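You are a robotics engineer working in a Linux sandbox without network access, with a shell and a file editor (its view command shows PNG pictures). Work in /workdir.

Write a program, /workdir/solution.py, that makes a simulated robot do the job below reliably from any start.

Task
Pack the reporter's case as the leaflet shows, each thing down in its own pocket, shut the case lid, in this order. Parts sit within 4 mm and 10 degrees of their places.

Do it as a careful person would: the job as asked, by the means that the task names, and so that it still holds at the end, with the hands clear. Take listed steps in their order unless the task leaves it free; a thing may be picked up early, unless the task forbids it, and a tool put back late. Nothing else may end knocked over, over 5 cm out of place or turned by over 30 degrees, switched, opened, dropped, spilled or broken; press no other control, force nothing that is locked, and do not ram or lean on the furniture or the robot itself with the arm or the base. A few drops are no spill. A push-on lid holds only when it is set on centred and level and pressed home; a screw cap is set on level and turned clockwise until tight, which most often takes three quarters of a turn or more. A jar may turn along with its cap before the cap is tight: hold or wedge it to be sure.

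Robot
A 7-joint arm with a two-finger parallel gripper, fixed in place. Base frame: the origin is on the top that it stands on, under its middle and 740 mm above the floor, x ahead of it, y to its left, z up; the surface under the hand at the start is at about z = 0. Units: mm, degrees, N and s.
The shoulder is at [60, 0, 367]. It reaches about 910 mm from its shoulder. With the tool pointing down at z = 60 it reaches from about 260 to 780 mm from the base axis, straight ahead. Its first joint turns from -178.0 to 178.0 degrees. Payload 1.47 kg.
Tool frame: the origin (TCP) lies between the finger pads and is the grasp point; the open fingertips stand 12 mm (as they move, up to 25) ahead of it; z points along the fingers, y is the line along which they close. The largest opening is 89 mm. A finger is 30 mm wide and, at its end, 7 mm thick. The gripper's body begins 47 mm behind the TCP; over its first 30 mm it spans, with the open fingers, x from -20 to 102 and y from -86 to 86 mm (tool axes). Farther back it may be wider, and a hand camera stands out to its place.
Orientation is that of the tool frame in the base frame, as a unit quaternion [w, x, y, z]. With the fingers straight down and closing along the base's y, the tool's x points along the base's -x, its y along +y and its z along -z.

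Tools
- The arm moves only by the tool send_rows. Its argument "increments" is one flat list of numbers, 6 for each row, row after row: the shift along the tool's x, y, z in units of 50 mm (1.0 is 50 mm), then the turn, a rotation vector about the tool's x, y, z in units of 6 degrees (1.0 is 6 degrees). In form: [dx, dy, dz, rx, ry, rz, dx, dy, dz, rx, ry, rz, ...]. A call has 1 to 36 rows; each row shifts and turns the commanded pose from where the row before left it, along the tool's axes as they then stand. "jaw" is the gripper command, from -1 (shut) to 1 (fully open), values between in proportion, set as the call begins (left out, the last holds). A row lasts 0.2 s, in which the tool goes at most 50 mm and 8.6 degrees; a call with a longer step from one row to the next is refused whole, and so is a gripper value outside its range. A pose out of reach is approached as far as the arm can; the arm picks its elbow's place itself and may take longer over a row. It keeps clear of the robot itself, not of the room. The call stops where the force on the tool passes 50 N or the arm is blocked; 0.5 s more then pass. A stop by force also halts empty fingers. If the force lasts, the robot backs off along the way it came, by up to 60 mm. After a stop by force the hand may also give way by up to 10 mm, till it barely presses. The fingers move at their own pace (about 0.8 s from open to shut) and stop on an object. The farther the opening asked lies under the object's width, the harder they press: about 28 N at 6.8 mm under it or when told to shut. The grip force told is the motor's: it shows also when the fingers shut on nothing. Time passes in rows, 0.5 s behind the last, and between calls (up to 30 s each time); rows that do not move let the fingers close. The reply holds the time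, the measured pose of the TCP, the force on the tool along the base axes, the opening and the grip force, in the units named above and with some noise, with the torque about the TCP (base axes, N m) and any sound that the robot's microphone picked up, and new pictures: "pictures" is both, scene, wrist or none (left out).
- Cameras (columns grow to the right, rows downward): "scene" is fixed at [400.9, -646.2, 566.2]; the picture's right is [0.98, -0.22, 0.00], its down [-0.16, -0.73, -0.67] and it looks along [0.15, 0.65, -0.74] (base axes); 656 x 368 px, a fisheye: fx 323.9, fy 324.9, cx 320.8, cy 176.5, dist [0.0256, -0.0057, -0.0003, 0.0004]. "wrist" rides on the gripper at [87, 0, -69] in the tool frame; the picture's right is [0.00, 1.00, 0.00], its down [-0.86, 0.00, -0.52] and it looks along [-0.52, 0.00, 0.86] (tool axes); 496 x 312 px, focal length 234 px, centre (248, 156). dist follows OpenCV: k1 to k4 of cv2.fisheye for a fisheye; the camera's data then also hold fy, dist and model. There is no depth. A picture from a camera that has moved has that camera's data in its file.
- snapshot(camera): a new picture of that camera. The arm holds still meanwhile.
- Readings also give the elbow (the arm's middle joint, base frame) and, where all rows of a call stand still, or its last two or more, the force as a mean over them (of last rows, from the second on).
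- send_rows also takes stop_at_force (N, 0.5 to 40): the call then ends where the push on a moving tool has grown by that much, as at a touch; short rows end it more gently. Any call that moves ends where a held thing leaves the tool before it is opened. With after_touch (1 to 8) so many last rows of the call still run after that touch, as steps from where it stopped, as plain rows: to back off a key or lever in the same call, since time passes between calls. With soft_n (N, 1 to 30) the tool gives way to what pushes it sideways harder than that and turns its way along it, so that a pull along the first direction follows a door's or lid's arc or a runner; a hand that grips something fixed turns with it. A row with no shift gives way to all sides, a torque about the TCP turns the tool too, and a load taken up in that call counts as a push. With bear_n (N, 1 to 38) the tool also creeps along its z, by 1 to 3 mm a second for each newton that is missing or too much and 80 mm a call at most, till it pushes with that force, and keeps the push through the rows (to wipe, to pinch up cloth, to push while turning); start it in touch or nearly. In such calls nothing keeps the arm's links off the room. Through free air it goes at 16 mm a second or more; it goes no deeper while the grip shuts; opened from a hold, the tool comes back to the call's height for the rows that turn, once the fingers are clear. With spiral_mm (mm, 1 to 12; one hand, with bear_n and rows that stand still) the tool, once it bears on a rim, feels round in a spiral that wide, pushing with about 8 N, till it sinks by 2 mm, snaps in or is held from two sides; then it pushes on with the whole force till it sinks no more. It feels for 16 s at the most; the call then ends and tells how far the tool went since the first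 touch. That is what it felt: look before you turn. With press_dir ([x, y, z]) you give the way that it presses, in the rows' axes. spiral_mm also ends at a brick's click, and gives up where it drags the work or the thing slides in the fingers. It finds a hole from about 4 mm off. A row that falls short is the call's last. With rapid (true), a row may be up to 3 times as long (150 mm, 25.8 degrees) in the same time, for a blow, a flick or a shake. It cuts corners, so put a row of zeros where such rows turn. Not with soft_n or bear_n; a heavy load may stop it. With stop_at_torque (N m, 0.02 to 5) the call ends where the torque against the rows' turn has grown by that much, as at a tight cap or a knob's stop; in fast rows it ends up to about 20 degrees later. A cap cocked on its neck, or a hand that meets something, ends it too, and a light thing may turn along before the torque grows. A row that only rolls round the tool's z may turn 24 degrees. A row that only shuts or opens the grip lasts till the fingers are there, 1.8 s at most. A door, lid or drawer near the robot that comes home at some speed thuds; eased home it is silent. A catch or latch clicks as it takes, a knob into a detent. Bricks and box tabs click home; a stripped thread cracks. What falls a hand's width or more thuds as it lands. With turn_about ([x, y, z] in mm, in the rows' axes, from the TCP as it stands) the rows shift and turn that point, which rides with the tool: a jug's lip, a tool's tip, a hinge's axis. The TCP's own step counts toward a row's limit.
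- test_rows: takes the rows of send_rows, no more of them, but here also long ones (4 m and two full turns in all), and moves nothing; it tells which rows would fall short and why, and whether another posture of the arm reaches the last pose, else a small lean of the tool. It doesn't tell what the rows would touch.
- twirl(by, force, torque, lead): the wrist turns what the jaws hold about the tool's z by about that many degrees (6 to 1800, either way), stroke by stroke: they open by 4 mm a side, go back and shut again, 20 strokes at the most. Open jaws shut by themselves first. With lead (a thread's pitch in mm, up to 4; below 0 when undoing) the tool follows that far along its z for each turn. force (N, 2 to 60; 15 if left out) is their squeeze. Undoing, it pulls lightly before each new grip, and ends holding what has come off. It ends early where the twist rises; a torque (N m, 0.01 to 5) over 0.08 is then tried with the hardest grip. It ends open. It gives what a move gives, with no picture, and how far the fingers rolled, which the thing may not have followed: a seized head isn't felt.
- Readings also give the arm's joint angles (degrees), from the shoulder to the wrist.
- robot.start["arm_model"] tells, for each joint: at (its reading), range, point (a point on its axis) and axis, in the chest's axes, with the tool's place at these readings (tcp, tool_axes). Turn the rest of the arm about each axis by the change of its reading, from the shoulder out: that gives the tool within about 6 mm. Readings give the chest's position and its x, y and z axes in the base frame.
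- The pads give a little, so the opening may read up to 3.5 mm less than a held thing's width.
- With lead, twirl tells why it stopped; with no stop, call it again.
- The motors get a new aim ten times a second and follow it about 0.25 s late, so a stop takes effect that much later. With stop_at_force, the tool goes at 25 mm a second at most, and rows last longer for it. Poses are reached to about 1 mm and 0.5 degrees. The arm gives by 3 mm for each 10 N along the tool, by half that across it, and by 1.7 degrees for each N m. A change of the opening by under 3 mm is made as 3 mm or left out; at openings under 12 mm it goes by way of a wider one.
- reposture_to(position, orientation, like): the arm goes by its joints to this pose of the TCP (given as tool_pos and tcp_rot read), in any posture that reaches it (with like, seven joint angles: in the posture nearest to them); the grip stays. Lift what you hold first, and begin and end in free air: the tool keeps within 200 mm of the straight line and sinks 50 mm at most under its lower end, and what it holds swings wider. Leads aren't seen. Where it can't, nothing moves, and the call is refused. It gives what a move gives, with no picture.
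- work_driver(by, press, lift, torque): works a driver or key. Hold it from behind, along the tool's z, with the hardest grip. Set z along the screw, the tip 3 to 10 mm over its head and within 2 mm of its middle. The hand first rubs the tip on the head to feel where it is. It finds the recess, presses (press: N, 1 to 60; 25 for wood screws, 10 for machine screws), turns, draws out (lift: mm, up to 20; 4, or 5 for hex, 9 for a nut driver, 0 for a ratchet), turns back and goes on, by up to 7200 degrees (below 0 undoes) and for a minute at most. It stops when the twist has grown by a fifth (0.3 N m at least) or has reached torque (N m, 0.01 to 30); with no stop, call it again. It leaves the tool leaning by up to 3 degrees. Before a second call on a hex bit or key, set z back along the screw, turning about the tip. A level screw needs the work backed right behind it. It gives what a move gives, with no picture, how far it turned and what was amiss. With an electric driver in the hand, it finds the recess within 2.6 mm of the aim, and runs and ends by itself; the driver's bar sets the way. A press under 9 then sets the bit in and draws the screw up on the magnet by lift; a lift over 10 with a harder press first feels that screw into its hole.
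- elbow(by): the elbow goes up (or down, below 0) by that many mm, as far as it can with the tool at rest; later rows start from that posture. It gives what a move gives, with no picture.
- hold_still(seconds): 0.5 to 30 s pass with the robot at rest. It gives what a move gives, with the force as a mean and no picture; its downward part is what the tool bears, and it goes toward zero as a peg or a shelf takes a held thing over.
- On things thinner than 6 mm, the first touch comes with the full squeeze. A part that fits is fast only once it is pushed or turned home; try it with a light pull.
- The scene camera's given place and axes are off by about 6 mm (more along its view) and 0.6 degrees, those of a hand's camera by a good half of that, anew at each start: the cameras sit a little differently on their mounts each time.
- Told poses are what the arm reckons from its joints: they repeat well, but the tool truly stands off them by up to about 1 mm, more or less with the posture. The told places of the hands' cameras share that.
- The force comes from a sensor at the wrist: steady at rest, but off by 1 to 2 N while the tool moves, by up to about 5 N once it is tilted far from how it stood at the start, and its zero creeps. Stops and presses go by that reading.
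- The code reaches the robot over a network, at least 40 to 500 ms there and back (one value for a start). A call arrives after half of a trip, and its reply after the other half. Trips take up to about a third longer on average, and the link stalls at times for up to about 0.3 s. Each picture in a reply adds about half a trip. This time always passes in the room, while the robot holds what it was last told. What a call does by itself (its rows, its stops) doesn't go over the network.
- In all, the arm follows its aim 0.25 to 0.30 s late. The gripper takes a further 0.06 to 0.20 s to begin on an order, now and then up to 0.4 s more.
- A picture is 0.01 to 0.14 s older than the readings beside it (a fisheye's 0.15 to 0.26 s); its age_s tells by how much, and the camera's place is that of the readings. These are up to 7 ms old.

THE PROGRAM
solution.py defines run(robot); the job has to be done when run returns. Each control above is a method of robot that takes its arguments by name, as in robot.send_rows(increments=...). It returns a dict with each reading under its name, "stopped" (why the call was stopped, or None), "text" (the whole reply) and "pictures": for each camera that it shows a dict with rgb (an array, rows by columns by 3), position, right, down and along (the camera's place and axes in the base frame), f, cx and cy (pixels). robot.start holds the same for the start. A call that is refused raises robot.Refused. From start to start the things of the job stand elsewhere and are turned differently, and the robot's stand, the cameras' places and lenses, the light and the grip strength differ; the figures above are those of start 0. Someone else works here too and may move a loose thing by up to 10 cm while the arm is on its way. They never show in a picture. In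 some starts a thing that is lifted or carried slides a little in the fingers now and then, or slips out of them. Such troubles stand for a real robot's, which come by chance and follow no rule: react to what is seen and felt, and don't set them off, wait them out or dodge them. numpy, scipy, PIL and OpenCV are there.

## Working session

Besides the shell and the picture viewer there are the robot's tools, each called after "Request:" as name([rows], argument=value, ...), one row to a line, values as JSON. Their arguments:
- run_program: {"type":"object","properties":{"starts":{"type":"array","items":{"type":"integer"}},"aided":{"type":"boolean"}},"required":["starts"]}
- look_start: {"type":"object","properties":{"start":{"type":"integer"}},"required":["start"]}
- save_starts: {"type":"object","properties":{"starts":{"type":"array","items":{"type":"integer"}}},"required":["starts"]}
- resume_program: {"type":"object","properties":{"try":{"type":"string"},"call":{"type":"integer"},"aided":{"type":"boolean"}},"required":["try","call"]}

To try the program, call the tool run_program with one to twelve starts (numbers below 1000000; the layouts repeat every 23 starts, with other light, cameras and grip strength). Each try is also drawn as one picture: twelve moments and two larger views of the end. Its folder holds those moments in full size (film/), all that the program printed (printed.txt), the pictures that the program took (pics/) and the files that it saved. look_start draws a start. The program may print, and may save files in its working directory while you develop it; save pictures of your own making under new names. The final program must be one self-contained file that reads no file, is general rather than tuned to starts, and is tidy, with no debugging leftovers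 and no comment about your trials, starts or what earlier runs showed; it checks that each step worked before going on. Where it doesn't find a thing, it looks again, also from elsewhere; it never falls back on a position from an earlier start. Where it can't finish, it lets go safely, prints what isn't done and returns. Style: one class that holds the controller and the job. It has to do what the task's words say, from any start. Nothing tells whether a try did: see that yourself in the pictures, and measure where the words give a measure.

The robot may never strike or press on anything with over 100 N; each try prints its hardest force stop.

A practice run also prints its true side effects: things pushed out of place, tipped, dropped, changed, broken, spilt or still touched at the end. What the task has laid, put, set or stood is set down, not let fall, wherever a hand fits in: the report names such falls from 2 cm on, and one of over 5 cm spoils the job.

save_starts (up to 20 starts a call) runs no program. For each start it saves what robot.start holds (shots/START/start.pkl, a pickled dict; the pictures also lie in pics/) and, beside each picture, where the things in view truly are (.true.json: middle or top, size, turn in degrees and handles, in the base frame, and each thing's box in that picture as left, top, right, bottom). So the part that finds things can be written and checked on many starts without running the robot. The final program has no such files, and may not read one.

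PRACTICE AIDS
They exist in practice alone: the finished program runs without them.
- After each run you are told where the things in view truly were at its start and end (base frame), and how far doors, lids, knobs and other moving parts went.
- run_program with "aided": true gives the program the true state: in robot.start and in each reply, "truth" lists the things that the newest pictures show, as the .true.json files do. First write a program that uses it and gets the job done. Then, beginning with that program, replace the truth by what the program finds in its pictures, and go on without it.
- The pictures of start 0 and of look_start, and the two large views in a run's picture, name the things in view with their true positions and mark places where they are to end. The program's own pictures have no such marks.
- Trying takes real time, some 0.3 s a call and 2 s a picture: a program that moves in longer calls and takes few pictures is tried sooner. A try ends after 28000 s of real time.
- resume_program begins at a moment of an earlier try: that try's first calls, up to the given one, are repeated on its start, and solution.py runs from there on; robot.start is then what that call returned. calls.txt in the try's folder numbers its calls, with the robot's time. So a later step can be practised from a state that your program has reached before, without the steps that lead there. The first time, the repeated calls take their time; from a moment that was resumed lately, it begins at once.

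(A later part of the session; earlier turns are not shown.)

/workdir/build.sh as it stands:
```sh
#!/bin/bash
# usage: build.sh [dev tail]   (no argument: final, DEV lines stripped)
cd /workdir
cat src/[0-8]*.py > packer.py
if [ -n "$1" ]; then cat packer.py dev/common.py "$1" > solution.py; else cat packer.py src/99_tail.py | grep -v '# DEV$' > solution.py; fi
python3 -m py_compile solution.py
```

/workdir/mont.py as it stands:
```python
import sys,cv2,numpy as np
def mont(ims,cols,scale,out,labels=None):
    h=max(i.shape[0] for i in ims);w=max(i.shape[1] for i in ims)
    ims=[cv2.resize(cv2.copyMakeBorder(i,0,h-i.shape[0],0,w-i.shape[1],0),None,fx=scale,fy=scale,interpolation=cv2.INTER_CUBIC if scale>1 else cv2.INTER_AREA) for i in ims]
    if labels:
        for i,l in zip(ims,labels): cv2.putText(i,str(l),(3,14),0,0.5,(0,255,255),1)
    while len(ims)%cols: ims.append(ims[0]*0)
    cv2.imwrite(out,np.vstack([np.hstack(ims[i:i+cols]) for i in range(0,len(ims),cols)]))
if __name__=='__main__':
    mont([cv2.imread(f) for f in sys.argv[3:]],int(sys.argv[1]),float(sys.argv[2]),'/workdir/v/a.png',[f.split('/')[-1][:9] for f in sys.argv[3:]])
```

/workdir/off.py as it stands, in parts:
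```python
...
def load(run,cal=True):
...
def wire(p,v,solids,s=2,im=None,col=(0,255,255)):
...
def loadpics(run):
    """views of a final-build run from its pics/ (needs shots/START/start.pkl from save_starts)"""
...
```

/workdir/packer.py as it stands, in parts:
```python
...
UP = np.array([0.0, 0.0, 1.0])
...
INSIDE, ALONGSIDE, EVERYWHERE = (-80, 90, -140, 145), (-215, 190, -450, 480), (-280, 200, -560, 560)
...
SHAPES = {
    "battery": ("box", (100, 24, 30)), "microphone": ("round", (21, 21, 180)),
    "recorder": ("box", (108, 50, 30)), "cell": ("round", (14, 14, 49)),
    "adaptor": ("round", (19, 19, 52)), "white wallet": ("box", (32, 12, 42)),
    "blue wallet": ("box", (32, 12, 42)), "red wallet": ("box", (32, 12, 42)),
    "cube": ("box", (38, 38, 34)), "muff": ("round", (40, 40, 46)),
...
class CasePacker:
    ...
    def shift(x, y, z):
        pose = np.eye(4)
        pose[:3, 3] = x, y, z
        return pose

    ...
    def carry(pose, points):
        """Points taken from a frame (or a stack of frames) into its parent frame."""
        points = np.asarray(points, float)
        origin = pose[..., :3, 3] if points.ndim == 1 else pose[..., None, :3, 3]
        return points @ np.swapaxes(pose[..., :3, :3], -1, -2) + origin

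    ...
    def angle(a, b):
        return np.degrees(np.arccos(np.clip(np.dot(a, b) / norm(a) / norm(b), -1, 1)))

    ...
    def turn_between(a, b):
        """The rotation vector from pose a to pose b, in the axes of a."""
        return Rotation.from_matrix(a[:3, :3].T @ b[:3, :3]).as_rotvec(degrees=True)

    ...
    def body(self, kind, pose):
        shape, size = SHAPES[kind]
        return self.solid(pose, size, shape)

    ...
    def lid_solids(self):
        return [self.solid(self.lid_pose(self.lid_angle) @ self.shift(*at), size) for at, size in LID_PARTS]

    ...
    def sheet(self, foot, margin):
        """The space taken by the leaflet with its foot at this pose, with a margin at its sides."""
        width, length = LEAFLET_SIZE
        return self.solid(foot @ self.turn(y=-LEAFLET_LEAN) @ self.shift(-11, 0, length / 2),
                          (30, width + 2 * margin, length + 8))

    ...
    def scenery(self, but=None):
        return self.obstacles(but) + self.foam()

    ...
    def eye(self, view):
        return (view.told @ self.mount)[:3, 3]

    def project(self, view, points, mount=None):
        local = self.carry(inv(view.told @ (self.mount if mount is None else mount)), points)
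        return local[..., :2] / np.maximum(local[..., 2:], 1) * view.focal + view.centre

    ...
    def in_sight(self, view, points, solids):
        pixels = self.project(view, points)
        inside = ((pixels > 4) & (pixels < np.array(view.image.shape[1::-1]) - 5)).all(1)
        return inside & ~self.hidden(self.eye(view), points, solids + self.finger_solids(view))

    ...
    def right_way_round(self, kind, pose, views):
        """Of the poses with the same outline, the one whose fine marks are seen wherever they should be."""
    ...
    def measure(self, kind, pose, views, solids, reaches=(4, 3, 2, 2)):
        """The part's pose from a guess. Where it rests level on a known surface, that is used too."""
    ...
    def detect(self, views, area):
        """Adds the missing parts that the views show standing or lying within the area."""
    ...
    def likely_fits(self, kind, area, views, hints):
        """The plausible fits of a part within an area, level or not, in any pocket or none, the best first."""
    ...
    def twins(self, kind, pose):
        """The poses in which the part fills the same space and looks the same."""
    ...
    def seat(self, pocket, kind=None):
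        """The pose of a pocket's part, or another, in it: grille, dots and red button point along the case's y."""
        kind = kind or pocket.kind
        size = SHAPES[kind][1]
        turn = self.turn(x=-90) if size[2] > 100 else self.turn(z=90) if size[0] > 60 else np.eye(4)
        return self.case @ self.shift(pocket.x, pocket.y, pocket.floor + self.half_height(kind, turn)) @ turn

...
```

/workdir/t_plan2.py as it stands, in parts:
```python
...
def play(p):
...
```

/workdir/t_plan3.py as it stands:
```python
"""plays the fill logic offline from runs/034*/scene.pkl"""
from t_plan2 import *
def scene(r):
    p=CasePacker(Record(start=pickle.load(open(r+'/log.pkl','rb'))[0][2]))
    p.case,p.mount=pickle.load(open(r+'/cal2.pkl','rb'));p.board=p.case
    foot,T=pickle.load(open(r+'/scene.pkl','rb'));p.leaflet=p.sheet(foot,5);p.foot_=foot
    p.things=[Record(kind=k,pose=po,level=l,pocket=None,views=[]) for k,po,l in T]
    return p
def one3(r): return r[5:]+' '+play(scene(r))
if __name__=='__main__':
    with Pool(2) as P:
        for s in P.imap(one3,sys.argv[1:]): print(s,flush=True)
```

```bash
cd /workdir && cat > t_x.py <<'EOF'
from t_plan3 import *
r='runs/034_start54'
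q=scene(r)
p,V,T=load(r);p.dbg={}
p.leaflet=q.leaflet
print([v.i for v in V])
V=V[6:]
p.detect(V,ALONGSIDE)
for f in p.dbg['fits']:
    if f.kind=='cell': print(p.carry(inv(p.board),f.pose[:3,3]).round(),round(p.angle(f.pose[:3,2],UP)),round(f.score,2),round(f.shown,1),f.level,hasattr(f,'used'))
for x in (-25,-15):
  for y in (-215,-205,-195):
    f=p.measure('cell',p.board@p.shift(x,y,34.5),V,p.scenery());print('m',p.carry(inv(p.board),f.pose[:3,3]).round(),round(f.score,2),round(f.shown,1))
EOF
OMP_NUM_THREADS=1 python t_x.py; cat src/65_hunt.py
```

```text
[0, 3, 5, 7, 9, 11, 13, 16, 18, 20, 22, 24, 26, 28, 30, 32, 34, 36, 38]
[ -90. -357.   35.] 0 0.72 3.8 True True
[-112. -183.   35.] 0 0.78 2.1 True True
[ -20. -287.   35.] 0 0.54 3.6 True True
[ -94. -356.   17.] 90 0.17 2.2 True False
[-118. -200.   21.] 86 0.22 1.5 False False
[ -77. -361.   17.] 90 0.17 3.6 True False
[-107. -172.   17.] 90 0.09 1.7 True False
[-112. -183.   20.] 88 0.19 1.8 False False
[ -85. -354.   17.] 90 0.16 2.6 True False
[-120. -200.   35.] 90 0.09 2.6 True False
[ -96. -175.   17.] 90 0.12 2.0 True False
[ -94. -356.   17.] 90 0.26 2.6 True False
[-124. -187.   17.] 90 0.14 1.8 True False
[ -28. -279.   17.] 90 0.14 3.7 True False
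[ -94. -353.   17.] 90 0.1 1.8 True False
[-116. -182.   17.] 90 0.15 2.2 True False
[ -36. -284.   17.] 90 0.1 3.8 True False
[-112. -183.   17.] 90 0.14 1.8 True False
[-111. -182.   17.] 90 0.12 1.2 True False
[ -87. -355.   17.] 90 0.12 2.9 True False
[ -11. -271.   17.] 90 0.16 2.9 True False
[-101. -351.   35.] 90 0.13 4.2 True False
[ -89. -356.   17.] 90 0.13 3.4 True False
m [ -26. -218.   35.] 0.02 1.4
m [ -27. -205.   35.] 0.01 1.1
m [ -24. -196.   35.] 0.02 0.7
m [ -14. -211.   34.] 0.33 1.0
m [ -13. -206.   35.] 0.05 0.8
m [ -17. -194.   35.] 0.02 0.3
    # ------------------------------------------------------------------ finding a part that has tumbled

    def around(self, pose, radius):
        """The area of the board frame round a pose."""
        x, y, _ = self.carry(inv(self.board), pose[:3, 3])
        return x - radius, x + radius, y - radius, y + radius

    def relief(self, kind, area):
        """A function that tells how far poses of a part within an area float over what lies under them."""
        pitch, corner = 2.0, np.subtract(area[::2], 100)
        x, y = np.mgrid[corner[0]:area[1] + 100:pitch, corner[1]:area[3] + 100:pitch]
        drops = self.carry(self.board, np.c_[x.ravel(), y.ravel(), np.full(x.size, CARRY_HEIGHT)])
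        solids = self.ground() + self.racks() + [self.body(thing.kind, thing.pose) for thing in self.things]
        falling = np.arange(len(drops))
        while len(falling):
            gaps = [self.distance(solid, drops[falling]) for solid in solids] + [self.foam_distance(drops[falling])]
            gap = np.min(gaps, axis=0)
            drops[falling, 2] -= np.where(gap > 0, np.maximum(gap, 1), 0)
            falling = falling[gap > 0]
        heights = ndimage.minimum_filter(drops[:, 2].reshape(x.shape), 2)
        outline = self.part_balls(kind, np.eye(4))[:, :3]

        def floating(poses):
            points = self.carry(inv(self.board) @ poses, outline)
            cells = np.clip(np.ceil((points[..., :2] - corner) / pitch), 0, np.subtract(x.shape, 1)).astype(int)
            return (points[..., 2] - heights[cells[..., 0], cells[..., 1]]).min(1)
        return floating

    @staticmethod
    def distinct(poses, scores, pitch):
        """The best pose of each group with about the same place and axis, the best first."""
        poses = poses[np.argsort(-scores)]
        groups = np.rint(np.c_[poses[:, :3, 3] / pitch, 1.4 * poses[:, :3, 2]])
        return poses[np.sort(np.unique(groups, axis=0, return_index=True)[1])]

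    def tumbled_guesses(self, kind, area, views, hints):
        """Poses worth a closer fit for a part that may lie anyhow: the best of many throws, improved by trial.

        Some of the throws are turned about like the hints.
        """
        random, floating, size = self.random, self.relief(kind, area), np.array(SHAPES[kind][1])
        rests = np.array([turn @ flip for turn, _ in self.rests(kind) for flip in self.flips(kind)])

        def rate(some, blur):
            seen = np.array([self.in_sight(view, some[:, :3, 3], self.lid_solids()) * self.clarity(view, some[:, :3, 3])
                             for view in views])
            return self.rough_match(kind, some, views, seen, blur, colour=0.5 if blur > 2 else 0.9)

        def spin(some, turns):
            some[:, :3, :3] = Rotation.from_rotvec(turns).as_matrix() @ some[:, :3, :3]
            return some

        poses, scores, count, brood = [], [], 3000, 50
        tiles = list(product(np.arange(area[0], area[1] - 1, 40), np.arange(area[2], area[3] - 1, 40)))
        for x, y in tiles * (1 + 50 // len(tiles)):
            throws = spin(random.choice(rests, count), random.uniform(0, 2 * np.pi, (count, 1)) * UP)
            for number, hint in enumerate(hints):
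                throws[number::4] = hint
            throws = spin(throws, random.normal(size=(count, 3)) * random.choice((0, 0.25, 0.5), (count, 1)))
            throws[:, :3, 3] = self.carry(self.board, (x, y, 0) + random.uniform(0, 40, (count, 3)))
            throws[:, 2, 3] -= floating(throws)
            rated = rate(throws, 4)
            best = np.argsort(-rated)[:30]
            poses.append(throws[best])
            scores.append(rated[best])
        poses, scores = np.concatenate(poses), np.concatenate(scores)
        for kept, stride, blur in TRIALS:
            poses = np.repeat(self.distinct(poses, scores, max(8, size.max() / 10))[:kept], brood, axis=0)
            steps = stride * random.standard_t(2, (len(poses), 6)) * (np.arange(len(poses)) % brood > 0)[:, None]
            poses[:, :3, 3] += np.einsum("nij,nj->ni", poses[:, :3, :3], steps[:, :3] * np.maximum(size / 50, 0.7))
            poses = spin(poses, 1.6 * steps[:, 3:] / size.max())
            rated = (rate(poses, blur) * self.ramp(np.abs(floating(poses)), 16, 4)).reshape(-1, brood)
            poses, scores = poses[brood * np.arange(len(rated)) + rated.argmax(1)], rated.max(1)
        return list(self.distinct(poses, scores, 12)[:20])

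    def likely_fits(self, kind, area, views, hints):
        """The plausible fits of a part within an area, level or not, in any pocket or none, the best first."""
        guesses = hints + self.tumbled_guesses(kind, area, views, hints)
        guesses += islice(self.guesses(kind, *self.spots(area, views), views), 5)
        guesses += [self.seat(pocket, kind) @ flip for pocket in self.pockets for flip in self.flips(kind)[:2]
                    if not pocket.thing and min(SHAPES[kind][1][:2]) < min(SHAPES[pocket.kind][1][:2]) + 2]
        fits = [self.measure(kind, guess, views, self.scenery()) for guess in guesses]
        best = max(fits, key=self.merit)
        fits += [self.measure(kind, best.pose @ flip, views, self.scenery()) for flip in self.flips(kind)]
        return sorted((fit for fit in fits if fit.shown > 0.8 and self.plausible(fit)), key=self.merit, reverse=True)

    def close_views(self, pose):
        """Pictures of a place from close by and from several sides."""
        height = max(45.0, pose[2, 3])
        self.set_jaws(0)
        return self.survey(self.around(pose, 30), 4, 150 + height, height, whole=True)

    def examine(self, fit):
        """The best fit near a doubtful one, by views from close by."""
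        views = self.close_views(fit.pose)
        views += fit.views if len(views) < 3 else []
        fits = self.likely_fits(fit.kind, self.around(fit.pose, 40), views, [fit.pose])
        self.say(' examined', fit.kind, self.carry(inv(self.board), fit.pose[:3, 3]), fit.score, '->', *[(self.carry(inv(self.board), f.pose[:3, 3]).round().tolist(), round(self.angle(f.pose[:3, 2], UP)), round(float(f.score), 2)) for f in fits[:1]])  # DEV
        self.unburden(views)
        return fits[:1]

    def hunt(self, kind, area, views, hints, trail):
        """Adds missing parts of a kind, however they lie, once close views bear them out.

        The trail holds the fits examined so far, what came of them, and the margin now asked of a match.
        """
        clear, looks = CLEAR_MATCH[kind], 2 + self.missing(kind)
        for fit in self.likely_fits(kind, area, views, hints):
            fresh = all(old.kind != kind or norm((old.pose - fit.pose)[:3, 3]) > 25 for old in trail.examined)
            if looks and self.missing(kind) and fresh and fit.score > 0.6 * clear and self.plausible(fit):
                looks -= 1
                trail.examined.append(fit)
                trail.fits += self.examine(fit)
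                self.adopt(trail.fits, MARGINS[0])
        self.adopt(trail.fits, trail.margin)
```

```bash
cd /workdir && cat > t_x.py <<'EOF'
from t_plan3 import *
q=scene('runs/034_start48')
p,V=loadpics('runs/032_start48')
p.leaflet=p.sheet(p.board@inv(q.board)@q.foot_,5)
W=[v for v in V if 200<=v.i<=218]
p.things=[]
for pk in p.pockets:
    if pk is not p.steps[1][3]:
        t=Record(kind=pk.kind,pose=p.seat(pk),level=True,pocket=pk,views=[]);pk.thing=t;p.things.append(t)
F=p.likely_fits('cell',(-310,-230,-165,-85),W,[])
for f in F[:3]: print(p.carry(inv(p.board),f.pose[:3,3]).round(),(inv(p.board)@f.pose)[:3,2].round(2),round(f.score,2),round(f.shown,1))
f=F[0];t=Record(kind='cell',pose=f.pose,level=f.level,pocket=None,views=[]);p.things.append(t)
print((inv(p.board)@p.board@inv(q.board)@q.foot_)[:3,3])
print([(t.kind,q.carry(inv(q.board),t.pose[:3,3]).round().tolist(),round(t.pose[2,2],1)) for t in q.things if t.kind=='cell'])
ims=[wire(p,v,[p.body('cell',f.pose)]+(p.leaflet if isinstance(p.leaflet,list) else [p.leaflet]),s=1.2) for v in W[-6:]]
mont(ims,2,1,'v/a.png')
print(play(p))
EOF
OMP_NUM_THREADS=1 python t_x.py
```

```text
[-270. -119.    7.] [-0.86  0.51 -0.  ] 0.74 4.5
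[-270. -119.    7.] [-0.86  0.51 -0.  ] 0.74 4.5
[-270. -119.    7.] [-0.86  0.51 -0.  ] 0.74 4.5
[-270.44881587 -391.32353513    0.        ]
[('cell', [-96.0, -274.0, 35.0], np.float64(1.0)), ('cell', [-171.0, -335.0, 25.0], np.float64(1.0)), ('cell', [-20.0, -220.0, 35.0], np.float64(1.0)), ('cell', [-200.0, -189.0, 7.0], np.float64(0.0))]
STAGE cell59(t60/30) 3s
```

View /workdir/v/a.png

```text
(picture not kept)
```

```bash
cd /workdir && ./build.sh && cp solution.py final_035.py && rm -rf src_035 && cp -r src src_035 && awk 'length>120' solution.py | wc -l; grep -n "say\|dbg\|DEV\|open(\|pickle" solution.py; wc -l solution.py; python -m pyflakes solution.py 2>&1 | head; python -c "import solution"; tail -8 solution.py
```

```text
0
1974 solution.py
python3.13: No module named pyflakes
                self.touch(self.shift(0, 0, -self.held_foot() - 5) @ self.aim)
                self.let_go(self.held.width + RELEASE)
        empty = ", ".join(pocket.kind for pocket in self.pockets if not pocket.thing)
        print(f"Not done: {undone}; not packed: {empty or 'nothing'}." if undone else "The case is packed and shut.")


def run(robot):
    CasePacker(robot).do_job()
```

Request:
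run_program(starts=[58,59,60,61,62,63,64,65,66,67,68,71])

```text
start 58: the program ran to its end; ended at 892 s after 412 calls; force stops 0; side effects: none; picture: runs/035_start58/film.png
truly, at the start (base frame, mm): field recorder middle [710.0, 519.0, 25.0], turned 72.0 degrees; interview microphone middle [620.0, 329.0, 26.0], turned -180.0 degrees; teal battery pack middle [704.0, 418.0, 25.0], turned 20.0 degrees; green spare cell middle [553.0, 409.0, 35.0], turned -25.0 degrees; green spare cell middle [601.0, 229.0, 35.0], turned 92.0 degrees; green spare cell middle [514.0, 365.0, 35.0], turned -134.0 degrees; barrel adaptor middle [0.0, 406.0, 36.0], turned -107.0 degrees; barrel adaptor middle [-48.0, 316.0, 36.0], turned 130.0 degrees; barrel adaptor middle [52.0, 294.0, 36.0], turned 22.0 degrees; red card wallet middle [6.0, 303.0, 31.0], turned -99.0 degrees; blue card wallet middle [-33.0, 473.0, 31.0], turned 156.0 degrees; white card wallet middle [11.0, 502.0, 31.0], turned -81.0 degrees; gaffer tape roll middle [109.0, 435.0, 23.0], turned 43.0 degrees; purple earphone pod middle [140.0, 500.0, 23.0], turned 89.0 degrees; yellow wind muff middle [74.0, 528.0, 33.0], turned -9.0 degrees; news cube middle [-54.0, 390.0, 27.0], turned -76.0 degrees
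truly, at the end (base frame, mm): case lid middle [335.0, 393.0, 74.0], turned to -0.0 degrees (shut 0.0, open 105.0); orange reporter case middle [335.0, 408.0, 30.0], turned 180.0 degrees; grey parts board middle [335.0, 385.0, 14.0], turned -180.0 degrees
truly, parts that move: case lid turns from 0 (shut) to 105 (open) degrees: -0 at the start, -0 to -0 on the way, -0 at the end
The case is packed and shut.

start 59: the program ran to its end; ended at 906 s after 457 calls; force stops 0; side effects: none; picture: runs/035_start59/film.png
truly, at the start (base frame, mm): field recorder middle [746.0, 21.0, 25.0], turned 174.0 degrees; interview microphone middle [671.0, -135.0, 26.0], turned 135.0 degrees; teal battery pack middle [727.0, -106.0, 25.0], turned -67.0 degrees; green spare cell middle [690.0, -35.0, 35.0], turned 177.0 degrees; green spare cell middle [644.0, -243.0, 35.0], turned -174.0 degrees; green spare cell middle [557.0, -109.0, 35.0], turned -145.0 degrees; barrel adaptor middle [299.0, 193.0, 36.0], turned -91.0 degrees; barrel adaptor middle [226.0, 219.0, 40.0], turned 135.0 degrees; barrel adaptor middle [332.0, 320.0, 36.0], turned 55.0 degrees; red card wallet middle [372.0, 380.0, 31.0], turned -92.0 degrees; blue card wallet middle [225.0, 269.0, 36.0], turned -47.0 degrees; white card wallet middle [276.0, 400.0, 31.0], turned -93.0 degrees; gaffer tape roll middle [361.0, 268.0, 23.0], turned -114.0 degrees; purple earphone pod middle [226.0, 372.0, 23.0], turned -151.0 degrees; yellow wind muff middle [457.0, 344.0, 33.0], turned 98.0 degrees; news cube middle [170.0, 327.0, 27.0], turned 104.0 degrees
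truly, at the end (base frame, mm): case lid middle [515.0, 112.0, 74.0], turned to -0.0 degrees (shut 0.0, open 105.0); orange reporter case middle [526.0, 123.0, 30.0], turned 135.0 degrees; grey parts board middle [509.0, 107.0, 14.0], turned 135.0 degrees
truly, parts that move: case lid turns from 0 (shut) to 105 (open) degrees: -0 at the start, -0 to -0 on the way, -0 at the end
The case is packed and shut.

start 60: the program ran to its end; ended at 838 s after 336 calls; force stops 0; side effects: none; picture: runs/035_start60/film.png
truly, at the start (base frame, mm): field recorder middle [804.0, -101.0, 24.0], turned -156.0 degrees; interview microphone middle [636.0, -100.0, 26.0], turned 135.0 degrees; teal battery pack middle [672.0, -10.0, 25.0], turned 135.0 degrees; green spare cell middle [596.0, -204.0, 35.0], turned -175.0 degrees; green spare cell middle [617.0, -12.0, 35.0], turned 118.0 degrees; green spare cell middle [731.0, -66.0, 35.0], turned 112.0 degrees; barrel adaptor middle [206.0, 284.0, 36.0], turned -170.0 degrees; barrel adaptor middle [257.0, 450.0, 36.0], turned 160.0 degrees; barrel adaptor middle [155.0, 290.0, 40.0], turned 135.0 degrees; red card wallet middle [324.0, 511.0, 31.0], turned -139.0 degrees; blue card wallet middle [296.0, 473.0, 31.0], turned -172.0 degrees; white card wallet middle [423.0, 353.0, 31.0], turned 166.0 degrees; gaffer tape roll middle [166.0, 368.0, 23.0], turned 57.0 degrees; purple earphone pod middle [299.0, 374.0, 23.0], turned -84.0 degrees; yellow wind muff middle [330.0, 287.0, 33.0], turned 87.0 degrees; news cube middle [347.0, 443.0, 27.0], turned -148.0 degrees
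truly, at the end (base frame, mm): case lid middle [479.0, 147.0, 74.0], turned to -0.0 degrees (shut 0.0, open 105.0); orange reporter case middle [490.0, 158.0, 30.0], turned 135.0 degrees; grey parts board middle [474.0, 142.0, 14.0], turned 135.0 degrees
truly, parts that move: case lid turns from 0 (shut) to 105 (open) degrees: -0 at the start, -0 to -0 on the way, -0 at the end
The case is packed and shut.

start 61: the program ran to its end; ended at 816 s after 372 calls; force stops 0; side effects: none; picture: runs/035_start61/film.png
truly, at the start (base frame, mm): field recorder middle [809.0, 2.0, 25.0], turned -12.0 degrees; interview microphone middle [636.0, -100.0, 26.0], turned 135.0 degrees; teal battery pack middle [692.0, -84.0, 25.0], turned 130.0 degrees; green spare cell middle [585.0, -102.0, 35.0], turned -95.0 degrees; barrel adaptor middle [226.0, 219.0, 40.0], turned 135.0 degrees; barrel adaptor middle [225.0, 376.0, 36.0], turned -131.0 degrees; barrel adaptor middle [414.0, 357.0, 36.0], turned -116.0 degrees; red card wallet middle [245.0, 255.0, 31.0], turned -138.0 degrees; blue card wallet middle [220.0, 434.0, 31.0], turned 163.0 degrees; white card wallet middle [382.0, 384.0, 31.0], turned -59.0 degrees; gaffer tape roll middle [334.0, 301.0, 23.0], turned 13.0 degrees; purple earphone pod middle [272.0, 393.0, 23.0], turned 135.0 degrees; yellow wind muff middle [318.0, 427.0, 33.0], turned 138.0 degrees; news cube middle [264.0, 488.0, 27.0], turned 175.0 degrees; case lid middle [372.0, 40.0, 142.0], turned to 105.0 degrees (shut 0.0, open 105.0); orange reporter case middle [490.0, 158.0, 30.0], turned 135.0 degrees
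truly, at the end (base frame, mm): case lid middle [479.0, 147.0, 74.0], turned to -0.0 degrees (shut 0.0, open 105.0); orange reporter case middle [490.0, 158.0, 30.0], turned 135.0 degrees; grey parts board middle [474.0, 142.0, 14.0], turned 135.0 degrees
truly, parts that move: case lid turns from 0 (shut) to 105 (open) degrees: 105 at the start, -0 to 105 on the way, -0 at the end
The case is packed and shut.

start 62: the program ran to its end; ended at 791 s after 396 calls; force stops 0; side effects: none; picture: runs/035_start62/film.png
truly, at the start (base frame, mm): field recorder middle [734.0, 48.0, 25.0], turned -28.0 degrees; interview microphone middle [636.0, -100.0, 26.0], turned 135.0 degrees; teal battery pack middle [745.0, -83.0, 25.0], turned -62.0 degrees; green spare cell middle [523.0, -129.0, 35.0], turned 92.0 degrees; green spare cell middle [607.0, -127.0, 35.0], turned -59.0 degrees; green spare cell middle [488.0, -95.0, 35.0], turned 168.0 degrees; green spare cell middle [609.0, -197.0, 35.0], turned 82.0 degrees; barrel adaptor middle [144.0, 356.0, 36.0], turned -107.0 degrees; barrel adaptor middle [184.0, 375.0, 36.0], turned 4.0 degrees; barrel adaptor middle [129.0, 318.0, 36.0], turned -126.0 degrees; red card wallet middle [330.0, 264.0, 31.0], turned -20.0 degrees; blue card wallet middle [187.0, 307.0, 31.0], turned -135.0 degrees; white card wallet middle [515.0, 358.0, 6.0], turned -134.0 degrees; gaffer tape roll middle [267.0, 445.0, 23.0], turned -156.0 degrees; purple earphone pod middle [293.0, 365.0, 23.0], turned -121.0 degrees; yellow wind muff middle [412.0, 365.0, 33.0], turned -40.0 degrees
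truly, at the end (base frame, mm): case lid middle [479.0, 147.0, 74.0], turned to -0.0 degrees (shut 0.0, open 105.0); orange reporter case middle [490.0, 158.0, 30.0], turned 135.0 degrees; grey parts board middle [474.0, 141.0, 14.0], turned 135.0 degrees
truly, parts that move: case lid turns from 0 (shut) to 105 (open) degrees: 105 at the start, -0 to 105 on the way, -0 at the end
The case is packed and shut.

start 63: the program ran to its end; ended at 693 s after 318 calls; force stops 0; side effects: none; picture: runs/035_start63/film.png
truly, at the start (base frame, mm): field recorder middle [442.0, -641.0, 24.0], turned 149.0 degrees; interview microphone middle [329.0, -520.0, 26.0], turned 90.0 degrees; teal battery pack middle [405.0, -525.0, 25.0], turned 90.0 degrees; green spare cell middle [391.0, -450.0, 35.0], turned 116.0 degrees; green spare cell middle [280.0, -420.0, 35.0], turned 44.0 degrees; green spare cell middle [230.0, -410.0, 35.0], turned -8.0 degrees; barrel adaptor middle [362.0, 134.0, 36.0], turned -130.0 degrees; barrel adaptor middle [480.0, -54.0, 36.0], turned 113.0 degrees; barrel adaptor middle [301.0, 98.0, 36.0], turned -28.0 degrees; red card wallet middle [305.0, 56.0, 31.0], turned 2.0 degrees; blue card wallet middle [291.0, -46.0, 31.0], turned 100.0 degrees; white card wallet middle [391.0, 32.0, 31.0], turned -10.0 degrees; gaffer tape roll middle [512.0, 175.0, 19.0], turned -47.0 degrees; purple earphone pod middle [466.0, 40.0, 23.0], turned -150.0 degrees; yellow wind muff middle [535.0, -7.0, 33.0], turned 122.0 degrees; news cube middle [542.0, 64.0, 27.0], turned -53.0 degrees
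truly, at the end (base frame, mm): case lid middle [393.0, -235.0, 74.0], turned to -0.0 degrees (shut 0.0, open 105.0); orange reporter case middle [408.0, -235.0, 30.0], turned 90.0 degrees; grey parts board middle [385.0, -235.0, 14.0], turned 90.0 degrees
truly, parts that move: case lid turns from 0 (shut) to 105 (open) degrees: 105 at the start, -0 to 105 on the way, -0 at the end
The case is packed and shut.

start 64: the program ran to its end; ended at 952 s after 452 calls; force stops 0; side effects: none; picture: runs/035_start64/film.png
truly, at the start (base frame, mm): field recorder middle [513.0, -565.0, 25.0], turned 106.0 degrees; interview microphone middle [329.0, -520.0, 26.0], turned 90.0 degrees; teal battery pack middle [399.0, -540.0, 25.0], turned 114.0 degrees; green spare cell middle [453.0, -427.0, 35.0], turned 129.0 degrees; green spare cell middle [232.0, -530.0, 35.0], turned 83.0 degrees; green spare cell middle [192.0, -571.0, 7.0], turned -88.0 degrees; green spare cell middle [299.0, -534.0, 35.0], turned -57.0 degrees; barrel adaptor middle [305.0, 1.0, 36.0], turned -38.0 degrees; barrel adaptor middle [423.0, 101.0, 36.0], turned 110.0 degrees; barrel adaptor middle [378.0, 37.0, 36.0], turned -167.0 degrees; red card wallet middle [493.0, 201.0, 6.0], turned 102.0 degrees; blue card wallet middle [382.0, 91.0, 31.0], turned 81.0 degrees; white card wallet middle [425.0, 154.0, 31.0], turned -139.0 degrees; gaffer tape roll middle [465.0, -6.0, 23.0], turned -40.0 degrees; purple earphone pod middle [326.0, 173.0, 20.0], turned -149.0 degrees; yellow wind muff middle [544.0, -6.0, 33.0], turned 102.0 degrees
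truly, at the end (base frame, mm): case lid middle [393.0, -235.0, 74.0], turned to -0.0 degrees (shut 0.0, open 105.0); orange reporter case middle [408.0, -235.0, 30.0], turned 90.0 degrees; grey parts board middle [385.0, -235.0, 14.0], turned 90.0 degrees
truly, parts that move: case lid turns from 0 (shut) to 105 (open) degrees: -0 at the start, -0 to -0 on the way, -0 at the end
The case is packed and shut.

start 65: the program ran to its end; ended at 803 s after 374 calls; force stops 0; side effects: none; picture: runs/035_start65/film.png
truly, at the start (base frame, mm): field recorder middle [807.0, -70.0, 25.0], turned -89.0 degrees; interview microphone middle [638.0, -168.0, 26.0], turned 135.0 degrees; teal battery pack middle [694.0, -137.0, 25.0], turned 143.0 degrees; green spare cell middle [586.0, -258.0, 35.0], turned -89.0 degrees; green spare cell middle [547.0, -225.0, 35.0], turned -69.0 degrees; green spare cell middle [607.0, -87.0, 35.0], turned 166.0 degrees; green spare cell middle [627.0, -41.0, 35.0], turned 179.0 degrees; barrel adaptor middle [209.0, 218.0, 36.0], turned 153.0 degrees; barrel adaptor middle [409.0, 275.0, 36.0], turned 46.0 degrees; barrel adaptor middle [194.0, 400.0, 9.0], turned -134.0 degrees; red card wallet middle [303.0, 450.0, 31.0], turned -92.0 degrees; blue card wallet middle [270.0, 301.0, 31.0], turned -35.0 degrees; white card wallet middle [379.0, 386.0, 31.0], turned -102.0 degrees; gaffer tape roll middle [343.0, 251.0, 23.0], turned 135.0 degrees; purple earphone pod middle [312.0, 344.0, 23.0], turned -84.0 degrees; yellow wind muff middle [382.0, 318.0, 33.0], turned 135.0 degrees
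truly, at the end (base frame, mm): case lid middle [480.0, 77.0, 74.0], turned to -0.0 degrees (shut 0.0, open 105.0); orange reporter case middle [491.0, 87.0, 30.0], turned 135.0 degrees; grey parts board middle [474.0, 71.0, 14.0], turned 135.0 degrees
truly, parts that move: case lid turns from 0 (shut) to 105 (open) degrees: -0 at the start, -0 to -0 on the way, -0 at the end
The case is packed and shut.

start 66: the program ran to its end; ended at 963 s after 454 calls; force stops 0; side effects: none; picture: runs/035_start66/film.png
truly, at the start (base frame, mm): field recorder middle [787.0, 64.0, 24.0], turned 138.0 degrees; interview microphone middle [636.0, -100.0, 26.0], turned 135.0 degrees; teal battery pack middle [742.0, -47.0, 25.0], turned 84.0 degrees; green spare cell middle [519.0, -144.0, 25.0], turned 75.0 degrees; green spare cell middle [689.0, -103.0, 35.0], turned 6.0 degrees; green spare cell middle [596.0, -11.0, 35.0], turned 58.0 degrees; green spare cell middle [635.0, -147.0, 35.0], turned 21.0 degrees; barrel adaptor middle [390.0, 361.0, 36.0], turned 31.0 degrees; barrel adaptor middle [281.0, 224.0, 36.0], turned 155.0 degrees; barrel adaptor middle [146.0, 333.0, 36.0], turned 112.0 degrees; red card wallet middle [173.0, 451.0, 6.0], turned 33.0 degrees; blue card wallet middle [317.0, 400.0, 31.0], turned -91.0 degrees; white card wallet middle [339.0, 265.0, 31.0], turned -42.0 degrees; gaffer tape roll middle [415.0, 418.0, 23.0], turned 63.0 degrees; purple earphone pod middle [248.0, 384.0, 23.0], turned -27.0 degrees; yellow wind muff middle [320.0, 474.0, 33.0], turned -44.0 degrees
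truly, at the end (base frame, mm): case lid middle [479.0, 147.0, 74.0], turned to -0.0 degrees (shut 0.0, open 105.0); orange reporter case middle [490.0, 158.0, 30.0], turned 135.0 degrees; grey parts board middle [474.0, 141.0, 14.0], turned 135.0 degrees
truly, parts that move: case lid turns from 0 (shut) to 105 (open) degrees: -0 at the start, -0 to -0 on the way, -0 at the end
The case is packed and shut.

start 67: the program ran to its end; ended at 826 s after 388 calls; force stops 0; side effects: none; picture: runs/035_start67/film.png
truly, at the start (base frame, mm): field recorder middle [514.0, -612.0, 25.0], turned -73.0 degrees; interview microphone middle [329.0, -520.0, 26.0], turned 90.0 degrees; teal battery pack middle [405.0, -525.0, 25.0], turned 90.0 degrees; green spare cell middle [239.0, -435.0, 35.0], turned 17.0 degrees; green spare cell middle [366.0, -568.0, 35.0], turned 132.0 degrees; green spare cell middle [448.0, -428.0, 35.0], turned -46.0 degrees; green spare cell middle [415.0, -413.0, 35.0], turned -45.0 degrees; barrel adaptor middle [301.0, -1.0, 36.0], turned 135.0 degrees; barrel adaptor middle [536.0, 199.0, 10.0], turned 180.0 degrees; barrel adaptor middle [387.0, 33.0, 36.0], turned 114.0 degrees; red card wallet middle [307.0, 53.0, 31.0], turned -7.0 degrees; blue card wallet middle [489.0, -26.0, 31.0], turned -33.0 degrees; white card wallet middle [405.0, -46.0, 31.0], turned 89.0 degrees; gaffer tape roll middle [378.0, 147.0, 23.0], turned 179.0 degrees; purple earphone pod middle [451.0, 116.0, 23.0], turned -65.0 degrees; yellow wind muff middle [318.0, 143.0, 33.0], turned -163.0 degrees
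truly, at the end (base frame, mm): case lid middle [393.0, -235.0, 74.0], turned to -0.0 degrees (shut 0.0, open 105.0); orange reporter case middle [408.0, -235.0, 30.0], turned 90.0 degrees; grey parts board middle [385.0, -235.0, 14.0], turned 90.0 degrees
truly, parts that move: case lid turns from 0 (shut) to 105 (open) degrees: -0 at the start, -0 to -0 on the way, -0 at the end
The case is packed and shut.

start 68: the program ran to its end; ended at 857 s after 385 calls; force stops 0; side effects: none; picture: runs/035_start68/film.png
truly, at the start (base frame, mm): field recorder middle [842.0, -50.0, 25.0], turned 37.0 degrees; interview microphone middle [636.0, -100.0, 26.0], turned 135.0 degrees; teal battery pack middle [721.0, -2.0, 25.0], turned 2.0 degrees; green spare cell middle [561.0, -161.0, 35.0], turned -84.0 degrees; green spare cell middle [590.0, 8.0, 35.0], turned -128.0 degrees; green spare cell middle [749.0, -105.0, 35.0], turned 82.0 degrees; green spare cell middle [592.0, -189.0, 35.0], turned -37.0 degrees; barrel adaptor middle [307.0, 238.0, 36.0], turned 10.0 degrees; barrel adaptor middle [443.0, 382.0, 36.0], turned -147.0 degrees; barrel adaptor middle [270.0, 385.0, 36.0], turned -178.0 degrees; red card wallet middle [171.0, 357.0, 31.0], turned 137.0 degrees; blue card wallet middle [267.0, 180.0, 31.0], turned 28.0 degrees; white card wallet middle [364.0, 349.0, 31.0], turned -146.0 degrees; gaffer tape roll middle [320.0, 325.0, 23.0], turned -26.0 degrees; purple earphone pod middle [298.0, 472.0, 23.0], turned 60.0 degrees; yellow wind muff middle [377.0, 426.0, 33.0], turned 159.0 degrees
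truly, at the end (base frame, mm): case lid middle [479.0, 147.0, 74.0], turned to -0.0 degrees (shut 0.0, open 105.0); orange reporter case middle [490.0, 158.0, 30.0], turned 135.0 degrees; grey parts board middle [474.0, 141.0, 14.0], turned 135.0 degrees
truly, parts that move: case lid turns from 0 (shut) to 105 (open) degrees: -0 at the start, -0 to -0 on the way, -0 at the end
The case is packed and shut.

start 71: the program ran to its end; ended at 847 s after 412 calls; force stops 0; side effects: none; picture: runs/035_start71/film.png
truly, at the start (base frame, mm): field recorder middle [712.0, 495.0, 25.0], turned 174.0 degrees; interview microphone middle [620.0, 329.0, 26.0], turned 180.0 degrees; teal battery pack middle [551.0, 429.0, 25.0], turned -37.0 degrees; green spare cell middle [520.0, 185.0, 7.0], turned -1.0 degrees; green spare cell middle [555.0, 364.0, 35.0], turned 116.0 degrees; green spare cell middle [670.0, 214.0, 25.0], turned -101.0 degrees; green spare cell middle [609.0, 289.0, 35.0], turned -135.0 degrees; barrel adaptor middle [-41.0, 441.0, 36.0], turned -116.0 degrees; barrel adaptor middle [21.0, 302.0, 36.0], turned 42.0 degrees; barrel adaptor middle [91.0, 302.0, 36.0], turned 127.0 degrees; red card wallet middle [147.0, 348.0, 31.0], turned -89.0 degrees; blue card wallet middle [-63.0, 515.0, 31.0], turned -92.0 degrees; white card wallet middle [158.0, 266.0, 31.0], turned -105.0 degrees; gaffer tape roll middle [109.0, 405.0, 23.0], turned 48.0 degrees; purple earphone pod middle [-52.0, 351.0, 23.0], turned -8.0 degrees; yellow wind muff middle [27.0, 434.0, 33.0], turned 99.0 degrees
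truly, at the end (base frame, mm): case lid middle [335.0, 393.0, 74.0], turned to -0.0 degrees (shut 0.0, open 105.0); orange reporter case middle [335.0, 408.0, 30.0], turned 180.0 degrees; grey parts board middle [335.0, 385.0, 14.0], turned 180.0 degrees
truly, parts that move: case lid turns from 0 (shut) to 105 (open) degrees: -0 at the start, -0 to -0 on the way, -0 at the end
The case is packed and shut.
```

```bash
cd /workdir; ls runs/035_start58; ls runs/035_start58/pics | tail -8; tail -25 runs/035_start58/calls.txt | cut -c1-260; cmp solution.py final_035.py && echo same
```

```text
calls.txt
film
film.png
pics
printed.txt
solution.py
439_wrist.json
439_wrist.png
442_wrist.json
442_wrist.png
444_wrist.json
444_wrist.png
446_wrist.json
446_wrist.png
386 827.5 s send_rows
387 828.5 s send_rows
388 832.1 s send_rows
389 833.2 s send_rows
390 834.9 s send_rows
391 835.8 s send_rows
392 837.4 s send_rows
393 839.1 s reposture_to
394 840.0 s send_rows
395 843.1 s reposture_to
396 844.0 s send_rows
397 846.1 s reposture_to
398 847.0 s send_rows
399 848.8 s reposture_to
400 849.6 s send_rows
401 853.7 s send_rows
402 855.7 s reposture_to
403 858.0 s reposture_to
404 863.0 s send_rows
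405 870.9 s send_rows
406 878.6 s send_rows
407 884.1 s send_rows
408 885.6 s send_rows
409 889.2 s send_rows
410 891.5 s send_rows
same
```

Request:
save_starts(starts=[58,59,60,61,62,63,64,65,66,67,68,71])

```text
shots/58: start.pkl, pics/000_scene.true.json, pics/000_wrist.true.json
shots/59: start.pkl, pics/000_scene.true.json, pics/000_wrist.true.json
shots/60: start.pkl, pics/000_scene.true.json, pics/000_wrist.true.json
shots/61: start.pkl, pics/000_scene.true.json, pics/000_wrist.true.json
shots/62: start.pkl, pics/000_scene.true.json, pics/000_wrist.true.json
shots/63: start.pkl, pics/000_scene.true.json, pics/000_wrist.true.json
shots/64: start.pkl, pics/000_scene.true.json, pics/000_wrist.true.json
shots/65: start.pkl, pics/000_scene.true.json, pics/000_wrist.true.json
shots/66: start.pkl, pics/000_scene.true.json, pics/000_wrist.true.json
shots/67: start.pkl, pics/000_scene.true.json, pics/000_wrist.true.json
shots/68: start.pkl, pics/000_scene.true.json, pics/000_wrist.true.json
shots/71: start.pkl, pics/000_scene.true.json, pics/000_wrist.true.json
```

```bash
cd /workdir && cat > t_fin.py <<'EOF'
"""t_fin.py RUN.. : measures the packed parts in the last four pictures of final-build runs; saves rectified views"""
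from off import *
import sys
from multiprocessing import Pool
cv2.setNumThreads(1)
def one(r):
    p,V=loadpics(r);p.say=lambda *a:0;W=V[-4:];p.leaflet=p.sheet(p.board@p.shift(-900,-900,0),5)
    for pk in p.pockets:
        t=Record(kind=pk.kind,pose=p.seat(pk),level=True,pocket=pk,views=[]);pk.thing=t;p.things.append(t)
    rows=[]
    for t in p.things:
        f=p.measure(t.kind,t.pose,W,p.scenery(but=t));po=p.right_way_round(t.kind,f.pose,W)
        rows.append((t.kind,norm((po-t.pose)[:3,3]),min(norm(p.turn_between(w,po)) for w in p.twins(t.kind,t.pose)) if SHAPES[t.kind][0]=='box' else p.angle(po[:3,2],t.pose[:3,2]),f.score))
    a=max(rows,key=lambda q:q[1]);b=max(rows,key=lambda q:q[2]);c=min(rows,key=lambda q:q[3])
    x,y=np.mgrid[-95:105:.45,-165:165:.45];G=p.carry(p.case,np.stack([x,y,0*x+60],-1).reshape(-1,3))
    out=np.zeros((len(G),3),np.uint8);best=np.full(len(G),-9.)
    for v in W:
        u=p.project(v,G);ok=p.in_sight(v,G,p.lid_solids());d=p.eye(v)-G;q=np.where(ok,d[:,2]/norm(d,axis=1),-9)
        im=cv2.remap(v.rgb[:,:,::-1].copy(),u[:,0].reshape(x.shape).astype('f'),u[:,1].reshape(x.shape).astype('f'),cv2.INTER_CUBIC).reshape(-1,3)
        m=q>best;out[m]=im[m];best[m]=q[m]
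    out=out.reshape(*x.shape,3).copy();cv2.putText(out,r.split('start')[1],(8,28),0,1,(255,255,255),2)
    return '%s worst off %s %.1f mm, worst turn %s %.1f, lowest match %s %.2f'%(r[5:],a[0],a[1],b[0],b[2],c[0],c[3]),out
if __name__=='__main__':
    with Pool(2) as P: R=P.map(one,sys.argv[1:],1)
    print('\n'.join(s for s,_ in R))
    mont([i for _,i in R[:6]],2,1,'v/a.png')
    if len(R)>6: mont([i for _,i in R[6:]],2,1,'v/b.png')
EOF
OMP_NUM_THREADS=1 python t_fin.py runs/035_start*
```

```text
035_start58 worst off microphone 1.4 mm, worst turn blue wallet 0.8, lowest match cell 0.37
035_start59 worst off adaptor 1.6 mm, worst turn microphone 1.0, lowest match cell 0.45
035_start60 worst off cube 1.2 mm, worst turn pod 180.0, lowest match recorder 0.27
035_start61 worst off recorder 1.4 mm, worst turn blue wallet 0.7, lowest match cell 0.43
035_start62 worst off cell 1.2 mm, worst turn blue wallet 0.4, lowest match cell 0.39
035_start63 worst off muff 1.3 mm, worst turn white wallet 0.5, lowest match cell 0.46
035_start64 worst off red wallet 1.1 mm, worst turn red wallet 2.1, lowest match cell 0.52
035_start65 worst off microphone 0.9 mm, worst turn red wallet 2.6, lowest match cell 0.36
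035_start66 worst off microphone 1.2 mm, worst turn microphone 0.7, lowest match cell 0.36
035_start67 worst off pod 1.4 mm, worst turn blue wallet 1.0, lowest match cell 0.49
035_start68 worst off microphone 1.6 mm, worst turn red wallet 0.8, lowest match cell 0.44
035_start71 worst off cell 4.4 mm, worst turn battery 178.9, lowest match recorder 0.02
```

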